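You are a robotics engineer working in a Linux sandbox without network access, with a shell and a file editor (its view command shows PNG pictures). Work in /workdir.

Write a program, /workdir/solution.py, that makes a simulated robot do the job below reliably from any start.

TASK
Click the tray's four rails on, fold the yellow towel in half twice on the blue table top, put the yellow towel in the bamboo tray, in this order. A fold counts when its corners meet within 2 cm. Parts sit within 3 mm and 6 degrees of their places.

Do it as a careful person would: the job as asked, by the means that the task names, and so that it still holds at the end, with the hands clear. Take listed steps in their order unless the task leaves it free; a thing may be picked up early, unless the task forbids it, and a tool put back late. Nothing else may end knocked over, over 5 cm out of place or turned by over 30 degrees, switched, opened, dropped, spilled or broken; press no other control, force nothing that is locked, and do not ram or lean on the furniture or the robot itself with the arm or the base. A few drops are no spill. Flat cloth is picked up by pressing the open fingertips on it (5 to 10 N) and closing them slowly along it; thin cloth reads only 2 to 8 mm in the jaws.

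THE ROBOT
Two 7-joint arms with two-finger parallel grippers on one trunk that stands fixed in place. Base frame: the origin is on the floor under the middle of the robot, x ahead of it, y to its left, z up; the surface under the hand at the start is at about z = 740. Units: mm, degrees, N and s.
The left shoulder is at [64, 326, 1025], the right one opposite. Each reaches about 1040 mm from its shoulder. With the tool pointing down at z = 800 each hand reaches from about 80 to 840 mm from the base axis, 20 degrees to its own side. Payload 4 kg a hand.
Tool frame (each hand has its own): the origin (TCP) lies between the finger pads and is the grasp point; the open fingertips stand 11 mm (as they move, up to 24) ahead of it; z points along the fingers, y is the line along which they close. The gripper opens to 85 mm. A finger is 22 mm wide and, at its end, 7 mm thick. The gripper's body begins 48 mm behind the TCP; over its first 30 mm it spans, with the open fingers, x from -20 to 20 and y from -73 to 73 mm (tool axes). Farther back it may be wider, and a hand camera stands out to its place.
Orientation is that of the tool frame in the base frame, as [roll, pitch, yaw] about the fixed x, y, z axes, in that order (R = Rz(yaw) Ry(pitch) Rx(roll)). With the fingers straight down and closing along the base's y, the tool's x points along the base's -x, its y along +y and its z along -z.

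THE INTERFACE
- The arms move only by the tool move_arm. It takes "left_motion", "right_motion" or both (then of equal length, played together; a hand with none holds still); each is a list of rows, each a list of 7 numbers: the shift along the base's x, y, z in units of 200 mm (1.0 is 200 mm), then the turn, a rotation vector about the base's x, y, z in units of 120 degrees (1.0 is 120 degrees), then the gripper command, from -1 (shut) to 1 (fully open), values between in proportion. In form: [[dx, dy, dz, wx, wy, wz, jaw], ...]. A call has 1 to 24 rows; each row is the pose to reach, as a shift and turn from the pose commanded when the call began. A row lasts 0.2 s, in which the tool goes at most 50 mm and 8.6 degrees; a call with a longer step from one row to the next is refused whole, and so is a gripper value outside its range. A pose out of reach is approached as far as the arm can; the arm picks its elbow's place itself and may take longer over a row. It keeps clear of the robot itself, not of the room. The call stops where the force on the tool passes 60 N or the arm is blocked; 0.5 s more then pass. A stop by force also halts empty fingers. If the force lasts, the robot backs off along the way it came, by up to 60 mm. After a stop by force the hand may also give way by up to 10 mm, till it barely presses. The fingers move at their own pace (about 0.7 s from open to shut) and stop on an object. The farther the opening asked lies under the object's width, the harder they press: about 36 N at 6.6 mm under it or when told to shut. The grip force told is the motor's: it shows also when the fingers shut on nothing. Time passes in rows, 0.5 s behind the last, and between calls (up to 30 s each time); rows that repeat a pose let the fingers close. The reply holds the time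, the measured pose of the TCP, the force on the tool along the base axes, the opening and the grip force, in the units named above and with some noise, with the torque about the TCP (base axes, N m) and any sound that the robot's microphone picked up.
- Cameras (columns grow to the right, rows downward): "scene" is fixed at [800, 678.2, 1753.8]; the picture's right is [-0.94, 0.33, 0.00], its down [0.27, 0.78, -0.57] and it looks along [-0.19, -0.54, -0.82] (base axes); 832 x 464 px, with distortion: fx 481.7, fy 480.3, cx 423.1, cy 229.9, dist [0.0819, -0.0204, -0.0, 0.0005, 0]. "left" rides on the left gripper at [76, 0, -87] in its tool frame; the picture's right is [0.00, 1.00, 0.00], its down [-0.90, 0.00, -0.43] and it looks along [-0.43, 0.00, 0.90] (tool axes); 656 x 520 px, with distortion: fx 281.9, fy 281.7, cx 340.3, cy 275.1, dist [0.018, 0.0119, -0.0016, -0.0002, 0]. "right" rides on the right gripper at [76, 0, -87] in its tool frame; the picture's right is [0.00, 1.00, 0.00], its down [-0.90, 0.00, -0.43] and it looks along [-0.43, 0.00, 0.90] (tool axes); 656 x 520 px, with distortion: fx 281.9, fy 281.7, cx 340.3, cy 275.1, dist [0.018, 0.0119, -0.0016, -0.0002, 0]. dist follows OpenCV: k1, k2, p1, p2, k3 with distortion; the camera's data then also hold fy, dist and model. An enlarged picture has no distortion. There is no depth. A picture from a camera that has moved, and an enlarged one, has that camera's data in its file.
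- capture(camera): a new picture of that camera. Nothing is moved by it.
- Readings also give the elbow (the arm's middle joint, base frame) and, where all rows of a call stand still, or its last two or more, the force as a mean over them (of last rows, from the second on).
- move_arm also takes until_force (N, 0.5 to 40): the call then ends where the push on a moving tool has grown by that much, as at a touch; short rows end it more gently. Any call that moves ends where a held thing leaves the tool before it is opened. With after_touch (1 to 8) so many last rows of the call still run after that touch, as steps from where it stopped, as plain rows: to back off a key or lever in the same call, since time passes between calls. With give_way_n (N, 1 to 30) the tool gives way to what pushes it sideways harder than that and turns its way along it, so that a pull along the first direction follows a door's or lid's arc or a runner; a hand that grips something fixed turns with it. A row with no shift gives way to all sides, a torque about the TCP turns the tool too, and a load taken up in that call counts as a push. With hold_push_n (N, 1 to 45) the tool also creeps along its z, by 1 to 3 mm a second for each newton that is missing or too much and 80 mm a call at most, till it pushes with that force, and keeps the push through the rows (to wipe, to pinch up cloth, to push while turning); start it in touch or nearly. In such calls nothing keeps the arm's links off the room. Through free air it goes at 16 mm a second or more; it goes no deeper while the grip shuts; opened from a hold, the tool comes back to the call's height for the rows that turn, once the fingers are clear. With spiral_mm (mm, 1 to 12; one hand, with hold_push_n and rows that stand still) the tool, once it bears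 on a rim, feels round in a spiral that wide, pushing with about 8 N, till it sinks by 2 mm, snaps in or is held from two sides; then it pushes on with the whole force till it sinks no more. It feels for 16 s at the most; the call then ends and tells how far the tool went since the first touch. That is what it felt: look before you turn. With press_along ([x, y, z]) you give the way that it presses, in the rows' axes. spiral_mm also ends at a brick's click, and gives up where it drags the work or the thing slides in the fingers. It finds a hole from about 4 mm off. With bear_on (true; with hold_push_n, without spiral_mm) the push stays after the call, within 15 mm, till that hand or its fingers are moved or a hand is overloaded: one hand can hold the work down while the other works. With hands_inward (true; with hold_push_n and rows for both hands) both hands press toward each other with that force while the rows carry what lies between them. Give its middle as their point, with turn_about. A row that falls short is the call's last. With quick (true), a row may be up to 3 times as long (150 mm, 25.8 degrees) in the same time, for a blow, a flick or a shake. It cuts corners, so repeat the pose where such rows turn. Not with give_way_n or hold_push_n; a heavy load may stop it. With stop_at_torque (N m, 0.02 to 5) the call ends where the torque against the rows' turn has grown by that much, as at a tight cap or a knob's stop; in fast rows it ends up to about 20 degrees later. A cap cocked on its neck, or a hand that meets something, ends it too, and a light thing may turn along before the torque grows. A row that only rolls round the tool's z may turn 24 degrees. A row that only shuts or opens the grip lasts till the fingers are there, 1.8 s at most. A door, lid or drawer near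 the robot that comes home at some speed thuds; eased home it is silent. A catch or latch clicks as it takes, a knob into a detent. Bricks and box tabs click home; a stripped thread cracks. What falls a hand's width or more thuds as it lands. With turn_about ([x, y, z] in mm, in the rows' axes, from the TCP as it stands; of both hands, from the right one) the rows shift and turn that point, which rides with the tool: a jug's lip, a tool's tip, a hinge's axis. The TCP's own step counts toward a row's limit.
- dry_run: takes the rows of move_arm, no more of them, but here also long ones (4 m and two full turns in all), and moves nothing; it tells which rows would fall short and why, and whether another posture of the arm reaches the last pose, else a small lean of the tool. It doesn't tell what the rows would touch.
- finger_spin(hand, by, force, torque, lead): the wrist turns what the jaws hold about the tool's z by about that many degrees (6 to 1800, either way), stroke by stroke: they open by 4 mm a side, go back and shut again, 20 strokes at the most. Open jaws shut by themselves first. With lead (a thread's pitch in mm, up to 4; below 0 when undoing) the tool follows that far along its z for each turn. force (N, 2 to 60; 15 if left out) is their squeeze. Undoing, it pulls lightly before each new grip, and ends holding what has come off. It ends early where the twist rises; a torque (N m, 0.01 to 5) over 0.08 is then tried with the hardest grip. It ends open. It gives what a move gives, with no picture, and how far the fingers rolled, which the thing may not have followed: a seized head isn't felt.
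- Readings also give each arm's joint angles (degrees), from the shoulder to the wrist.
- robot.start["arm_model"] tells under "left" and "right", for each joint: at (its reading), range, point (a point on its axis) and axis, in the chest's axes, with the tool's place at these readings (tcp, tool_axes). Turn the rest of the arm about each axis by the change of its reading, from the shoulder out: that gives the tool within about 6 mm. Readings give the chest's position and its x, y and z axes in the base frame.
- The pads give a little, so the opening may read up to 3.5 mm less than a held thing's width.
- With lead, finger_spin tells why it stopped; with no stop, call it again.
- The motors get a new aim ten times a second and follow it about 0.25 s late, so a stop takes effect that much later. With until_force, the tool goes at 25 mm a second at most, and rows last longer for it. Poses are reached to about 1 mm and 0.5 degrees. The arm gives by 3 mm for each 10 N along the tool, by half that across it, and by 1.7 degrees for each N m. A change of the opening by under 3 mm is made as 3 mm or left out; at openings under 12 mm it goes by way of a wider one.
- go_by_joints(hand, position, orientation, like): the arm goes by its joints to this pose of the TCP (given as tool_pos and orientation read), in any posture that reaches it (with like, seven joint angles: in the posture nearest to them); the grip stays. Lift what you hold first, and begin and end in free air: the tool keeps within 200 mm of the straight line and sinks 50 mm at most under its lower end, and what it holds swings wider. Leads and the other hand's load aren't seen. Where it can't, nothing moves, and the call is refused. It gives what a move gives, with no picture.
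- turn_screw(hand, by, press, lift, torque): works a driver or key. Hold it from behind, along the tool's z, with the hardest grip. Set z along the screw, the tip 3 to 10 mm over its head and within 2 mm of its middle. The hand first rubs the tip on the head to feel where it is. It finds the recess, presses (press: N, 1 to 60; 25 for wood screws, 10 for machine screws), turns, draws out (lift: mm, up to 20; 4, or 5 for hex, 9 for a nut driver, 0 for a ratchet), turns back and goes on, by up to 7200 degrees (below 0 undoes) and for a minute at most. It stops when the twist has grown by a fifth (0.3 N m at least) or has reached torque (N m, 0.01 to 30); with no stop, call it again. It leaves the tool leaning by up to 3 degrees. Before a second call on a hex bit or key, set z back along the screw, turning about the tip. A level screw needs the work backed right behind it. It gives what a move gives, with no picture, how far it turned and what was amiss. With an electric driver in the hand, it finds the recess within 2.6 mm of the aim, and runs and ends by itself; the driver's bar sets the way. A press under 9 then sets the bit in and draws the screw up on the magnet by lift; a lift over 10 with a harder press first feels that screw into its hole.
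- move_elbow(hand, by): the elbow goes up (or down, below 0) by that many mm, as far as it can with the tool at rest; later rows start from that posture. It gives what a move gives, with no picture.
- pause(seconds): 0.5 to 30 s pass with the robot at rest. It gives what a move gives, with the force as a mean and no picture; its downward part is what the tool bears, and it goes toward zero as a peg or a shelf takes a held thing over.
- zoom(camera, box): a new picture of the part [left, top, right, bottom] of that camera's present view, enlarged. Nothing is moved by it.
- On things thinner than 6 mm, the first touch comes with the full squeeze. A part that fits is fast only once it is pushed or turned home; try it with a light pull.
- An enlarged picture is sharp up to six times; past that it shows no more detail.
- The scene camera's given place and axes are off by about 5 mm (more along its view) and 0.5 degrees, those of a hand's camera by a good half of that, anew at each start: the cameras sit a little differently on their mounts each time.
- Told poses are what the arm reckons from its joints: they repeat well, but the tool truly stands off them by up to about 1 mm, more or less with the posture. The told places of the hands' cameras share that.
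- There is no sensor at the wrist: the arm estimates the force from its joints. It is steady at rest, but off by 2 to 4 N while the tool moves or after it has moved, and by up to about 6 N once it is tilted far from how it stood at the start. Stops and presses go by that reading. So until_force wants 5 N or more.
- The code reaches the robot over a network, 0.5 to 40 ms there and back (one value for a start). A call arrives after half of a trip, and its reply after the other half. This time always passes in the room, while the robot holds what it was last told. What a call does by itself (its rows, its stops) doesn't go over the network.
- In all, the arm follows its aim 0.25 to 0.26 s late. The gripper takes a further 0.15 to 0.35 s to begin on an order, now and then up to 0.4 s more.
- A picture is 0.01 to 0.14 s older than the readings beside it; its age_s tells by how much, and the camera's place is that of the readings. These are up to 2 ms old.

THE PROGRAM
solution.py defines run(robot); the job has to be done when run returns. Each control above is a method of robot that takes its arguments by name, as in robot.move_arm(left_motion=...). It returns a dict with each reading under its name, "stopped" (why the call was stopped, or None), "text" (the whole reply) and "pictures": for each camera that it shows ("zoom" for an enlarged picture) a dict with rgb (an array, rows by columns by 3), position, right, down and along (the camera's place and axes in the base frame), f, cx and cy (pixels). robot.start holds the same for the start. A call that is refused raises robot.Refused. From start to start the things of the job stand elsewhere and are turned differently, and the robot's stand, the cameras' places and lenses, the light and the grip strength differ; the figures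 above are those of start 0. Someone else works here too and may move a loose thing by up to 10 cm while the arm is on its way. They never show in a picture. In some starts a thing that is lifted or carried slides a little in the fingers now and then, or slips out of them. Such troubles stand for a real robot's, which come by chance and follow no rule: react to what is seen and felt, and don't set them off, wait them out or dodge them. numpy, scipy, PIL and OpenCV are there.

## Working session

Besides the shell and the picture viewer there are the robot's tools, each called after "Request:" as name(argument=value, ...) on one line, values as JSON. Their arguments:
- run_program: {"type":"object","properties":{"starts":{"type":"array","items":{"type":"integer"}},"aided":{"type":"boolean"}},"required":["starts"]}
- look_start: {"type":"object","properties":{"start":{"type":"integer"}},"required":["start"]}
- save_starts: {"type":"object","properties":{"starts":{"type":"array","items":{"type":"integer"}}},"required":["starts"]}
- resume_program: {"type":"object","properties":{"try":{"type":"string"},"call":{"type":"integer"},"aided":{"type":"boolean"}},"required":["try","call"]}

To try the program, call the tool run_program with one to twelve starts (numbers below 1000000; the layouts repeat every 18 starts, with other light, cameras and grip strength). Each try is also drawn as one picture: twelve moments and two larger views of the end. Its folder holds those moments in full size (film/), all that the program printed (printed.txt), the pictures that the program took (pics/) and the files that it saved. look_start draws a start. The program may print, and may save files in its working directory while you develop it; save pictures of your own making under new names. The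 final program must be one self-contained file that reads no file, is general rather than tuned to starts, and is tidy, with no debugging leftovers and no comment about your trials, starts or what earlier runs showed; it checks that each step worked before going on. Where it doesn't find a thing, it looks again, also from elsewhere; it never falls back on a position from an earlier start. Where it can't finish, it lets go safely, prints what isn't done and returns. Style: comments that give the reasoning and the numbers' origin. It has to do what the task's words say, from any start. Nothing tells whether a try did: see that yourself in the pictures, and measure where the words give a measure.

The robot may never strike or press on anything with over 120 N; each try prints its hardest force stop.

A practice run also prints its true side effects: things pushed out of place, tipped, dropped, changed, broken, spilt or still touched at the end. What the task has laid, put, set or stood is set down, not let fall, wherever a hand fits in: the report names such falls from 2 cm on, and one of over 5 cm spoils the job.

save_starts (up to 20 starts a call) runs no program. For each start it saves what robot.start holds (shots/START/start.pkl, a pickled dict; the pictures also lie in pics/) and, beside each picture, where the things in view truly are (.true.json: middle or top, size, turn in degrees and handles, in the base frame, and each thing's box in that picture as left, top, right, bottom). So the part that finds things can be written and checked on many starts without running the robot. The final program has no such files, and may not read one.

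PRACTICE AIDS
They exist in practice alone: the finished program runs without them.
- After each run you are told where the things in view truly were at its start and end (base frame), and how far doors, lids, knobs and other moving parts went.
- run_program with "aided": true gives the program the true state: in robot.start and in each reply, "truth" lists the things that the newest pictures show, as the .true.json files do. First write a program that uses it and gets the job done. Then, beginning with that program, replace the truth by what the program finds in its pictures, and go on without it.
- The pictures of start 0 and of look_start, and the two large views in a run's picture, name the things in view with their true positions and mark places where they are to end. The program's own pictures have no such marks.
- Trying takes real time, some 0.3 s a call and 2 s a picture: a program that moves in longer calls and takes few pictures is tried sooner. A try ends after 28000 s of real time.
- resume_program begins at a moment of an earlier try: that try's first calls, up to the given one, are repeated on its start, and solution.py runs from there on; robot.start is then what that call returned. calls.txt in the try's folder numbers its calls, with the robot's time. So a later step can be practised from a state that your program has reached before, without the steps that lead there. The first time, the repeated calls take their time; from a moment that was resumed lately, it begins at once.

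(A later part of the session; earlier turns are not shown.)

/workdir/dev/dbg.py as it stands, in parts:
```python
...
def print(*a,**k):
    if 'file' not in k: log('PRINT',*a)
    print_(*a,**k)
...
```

```bash
cd /workdir; for s in 72 73 75 77 79 80; do echo == $s; n=$(grep -m1 -n "REACH" runs/063_start$s/log.txt | cut -d: -f1); grep -m1 "REACH" runs/063_start$s/log.txt | cut -c1-330; c=$(grep -m1 "REACH" runs/063_start$s/log.txt | sed 's/^\[\([0-9]*\).*/\1/'); awk -v c=$c '$1<=c' runs/063_start$s/joints.txt | tail -3 | sed 's/, /,/g'; done; python3 - <<'E'
import pickle
d=pickle.load(open('/workdir/shots/0/start.pkl','rb'))
print([j['range'] for j in d['arm_model']['left']['joints']] if 'joints' in d['arm_model']['left'] else d['arm_model']['left'])
E
```

```text
== 72
[181 264s]   REACH (left_joint angles: [-0.3, 53.2, -12.0, 54.6, 9.7, 73.5, 49.0] right_joint angles: [60.4, 62.2, 6.3, 31.9, -6.0, 85.9, 55.4] right hand out of reach, approached as far as the arm can: row 2 (row 2: the arm would meet the other arm; short by 16.0 mm and 6.0 degrees)) {'left': array([688.8, 278.3, 877.6, -58.8, 
179 move_arm 262 [688,278,877] [0,53,-12,55,10,73,49] [396,337,1279] [399,275,875] [62,65,5,29,-5,87,62] [246,2,1204]
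180 move_arm 264 [689,278,878] [0,53,-12,55,10,74,49] [396,337,1278] [399,276,875] [62,65,5,28,-5,87,62] [247,3,1201]
181 move_arm 265 [689,278,878] [0,53,-12,55,10,74,49] [396,337,1278] [412,260,889] [60,62,6,32,-6,86,55] [249,-9,1221]
== 73
[191 277s]   REACH (left_joint angles: [1.1, 53.8, -11.3, 54.0, 9.2, 73.7, 41.2] right_joint angles: [58.7, 60.2, 0.3, 36.4, -0.3, 83.7, 61.2] right hand out of reach, approached as far as the arm can: row 2 (row 2: the arm would meet the other arm; short by 15.0 mm and 6.0 degrees)) {'left': array([689.4, 264.8, 874.3, -51.8,  
189 move_arm 275 [689,265,874] [1,54,-11,54,9,74,41] [399,329,1275] [401,262,874] [60,62,-1,34,1,84,68] [253,-11,1221]
190 move_arm 277 [689,265,874] [1,54,-11,54,9,74,41] [399,329,1275] [400,262,876] [60,62,-1,34,1,84,68] [252,-11,1221]
191 move_arm 278 [689,265,874] [1,54,-11,54,9,74,41] [399,329,1275] [411,248,888] [59,60,0,36,0,84,61] [255,-21,1234]
== 75
[192 262s]   REACH (left_joint angles: [63.6, 48.9, 16.9, 67.9, -14.2, 65.0, -95.9] left hand out of reach, approached as far as the arm can: row 3 (row 3: the arm would meet the other arm; short by 20.0 mm and 0.0 degrees) right_joint angles: [17.8, 55.8, 8.7, 47.9, -7.0, 76.9, 38.5]) {'left': array([ 404.1, -163.6,  767.2,   4
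190 move_arm 259 [418,-32,767] [54,47,14,94,-15,42,-82] [246,85,1312] [655,-105,766] [24,60,9,61,-9,60,35] [395,-185,1234]
191 move_arm 262 [404,-164,767] [63,56,16,71,-16,55,-94] [224,21,1259] [690,-162,766] [18,63,9,55,-8,63,40] [417,-218,1217]
192 move_arm 263 [398,-164,856] [64,49,17,68,-14,65,-96] [207,47,1300] [692,-165,878] [18,56,9,48,-7,77,38] [393,-229,1261]
== 77
[189 269s]   REACH (left_joint angles: [3.8, 53.1, -5.5, 54.0, 4.7, 73.3, 42.8] right_joint angles: [53.3, 64.2, -26.5, 33.5, 23.6, 85.8, 59.9] right hand out of reach, approached as far as the arm can: row 1 (row 1: the arm would meet the other arm; short by 15.0 mm and 6.0 degrees)) {'left': array([691.2, 262.9, 877.3, -51.3, 
187 move_arm 266 [691,263,877] [4,53,-6,54,5,73,43] [396,313,1278] [402,262,876] [54,65,-27,33,24,86,61] [290,-29,1208]
188 move_arm 269 [691,263,877] [4,53,-6,54,5,73,43] [396,313,1278] [402,262,876] [54,65,-27,33,24,86,61] [290,-29,1208]
189 move_arm 270 [691,263,877] [4,53,-6,54,5,73,43] [396,313,1278] [402,259,878] [53,64,-26,34,24,86,60] [290,-31,1211]
== 79
[351 462s]   REACH (left_joint angles: [-2.1, 53.4, -14.4, 54.7, 12.2, 73.4, 80.0] right_joint angles: [57.9, 66.7, -11.6, 23.5, 10.9, 90.5, 22.5] right hand out of reach, approached as far as the arm can: row 1 (row 1: the arm would meet the other arm; short by 9.0 mm and 2.0 degrees)) {'left': array([690.8, 288.8, 877.4, -90.2
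349 move_arm 460 [691,289,878] [-2,53,-14,55,12,73,80] [396,348,1277] [403,286,875] [59,69,-12,20,11,92,27] [267,4,1175]
350 move_arm 462 [691,289,877] [-2,53,-14,55,12,73,80] [397,348,1277] [403,286,877] [59,69,-12,19,11,92,27] [266,4,1175]
351 move_arm 463 [691,289,878] [-2,53,-14,55,12,73,80] [397,348,1277] [409,274,886] [58,67,-12,24,11,90,22] [270,-6,1193]
== 80
[233 300s]   REACH (left_joint angles: [4.0, 52.9, -4.5, 54.2, 3.8, 73.1, 48.3] right_joint angles: [53.6, 63.0, -22.9, 35.0, 20.3, 84.5, 55.0] right hand out of reach, approached as far as the arm can: row 1 (row 1: the arm would meet the other arm; short by 13.0 mm and 5.0 degrees)) {'left': array([691.3, 264.7, 878. , -56.1, 
231 move_arm 298 [691,264,879] [4,53,-4,55,4,73,48] [394,311,1280] [402,261,876] [54,64,-23,34,21,85,57] [286,-28,1212]
232 move_arm 300 [691,265,878] [4,53,-4,54,4,73,48] [395,312,1279] [402,260,876] [54,64,-23,34,21,85,57] [286,-29,1213]
233 move_arm 301 [691,265,878] [4,53,-4,54,4,73,48] [395,312,1279] [405,256,879] [54,63,-23,35,20,84,55] [287,-33,1218]
{'at': [133.89, -45.28, 79.63, 90.7, 44.7, 96.83, 128.35], 'range': [[-175.0, 175.0], [-126.0, 126.0], [-175.0, 175.0], [2.0, 145.0], [-175.0, 175.0], [-117.0, 117.0], [-175.0, 175.0]], 'point': [[60.0, 330.0, -128.4], [63.9, 326.3, 0.0], [172.1, 429.6, 148.0], [271.8, 534.9, 300.5], [396.1, 370.1, 329.9], [461.2, 287.4, 342.5], [461.0, 287.2, 175.0]], 'axis': [[0.0, 0.0, -1.0], [0.7207, -0.6932, 0.0], [0.4926, 0.5121, 0.7037], [0.6096, 0.3741, -0.6989], [0.615, -0.7794, 0.1193], [0.7851, 0.6194, -0.0008], [-0.0003, -0.0008, -1.0]], 'slides': [False, False, False, False, False, False, False], 'tcp': [460.9, 287.0, 33.0], 'tool_axes': [[-1.0, 0.0015, 0.0003], [0.0015, 1.0, -0.0008], [-0.0003, -0.0008, -1.0]]}
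```

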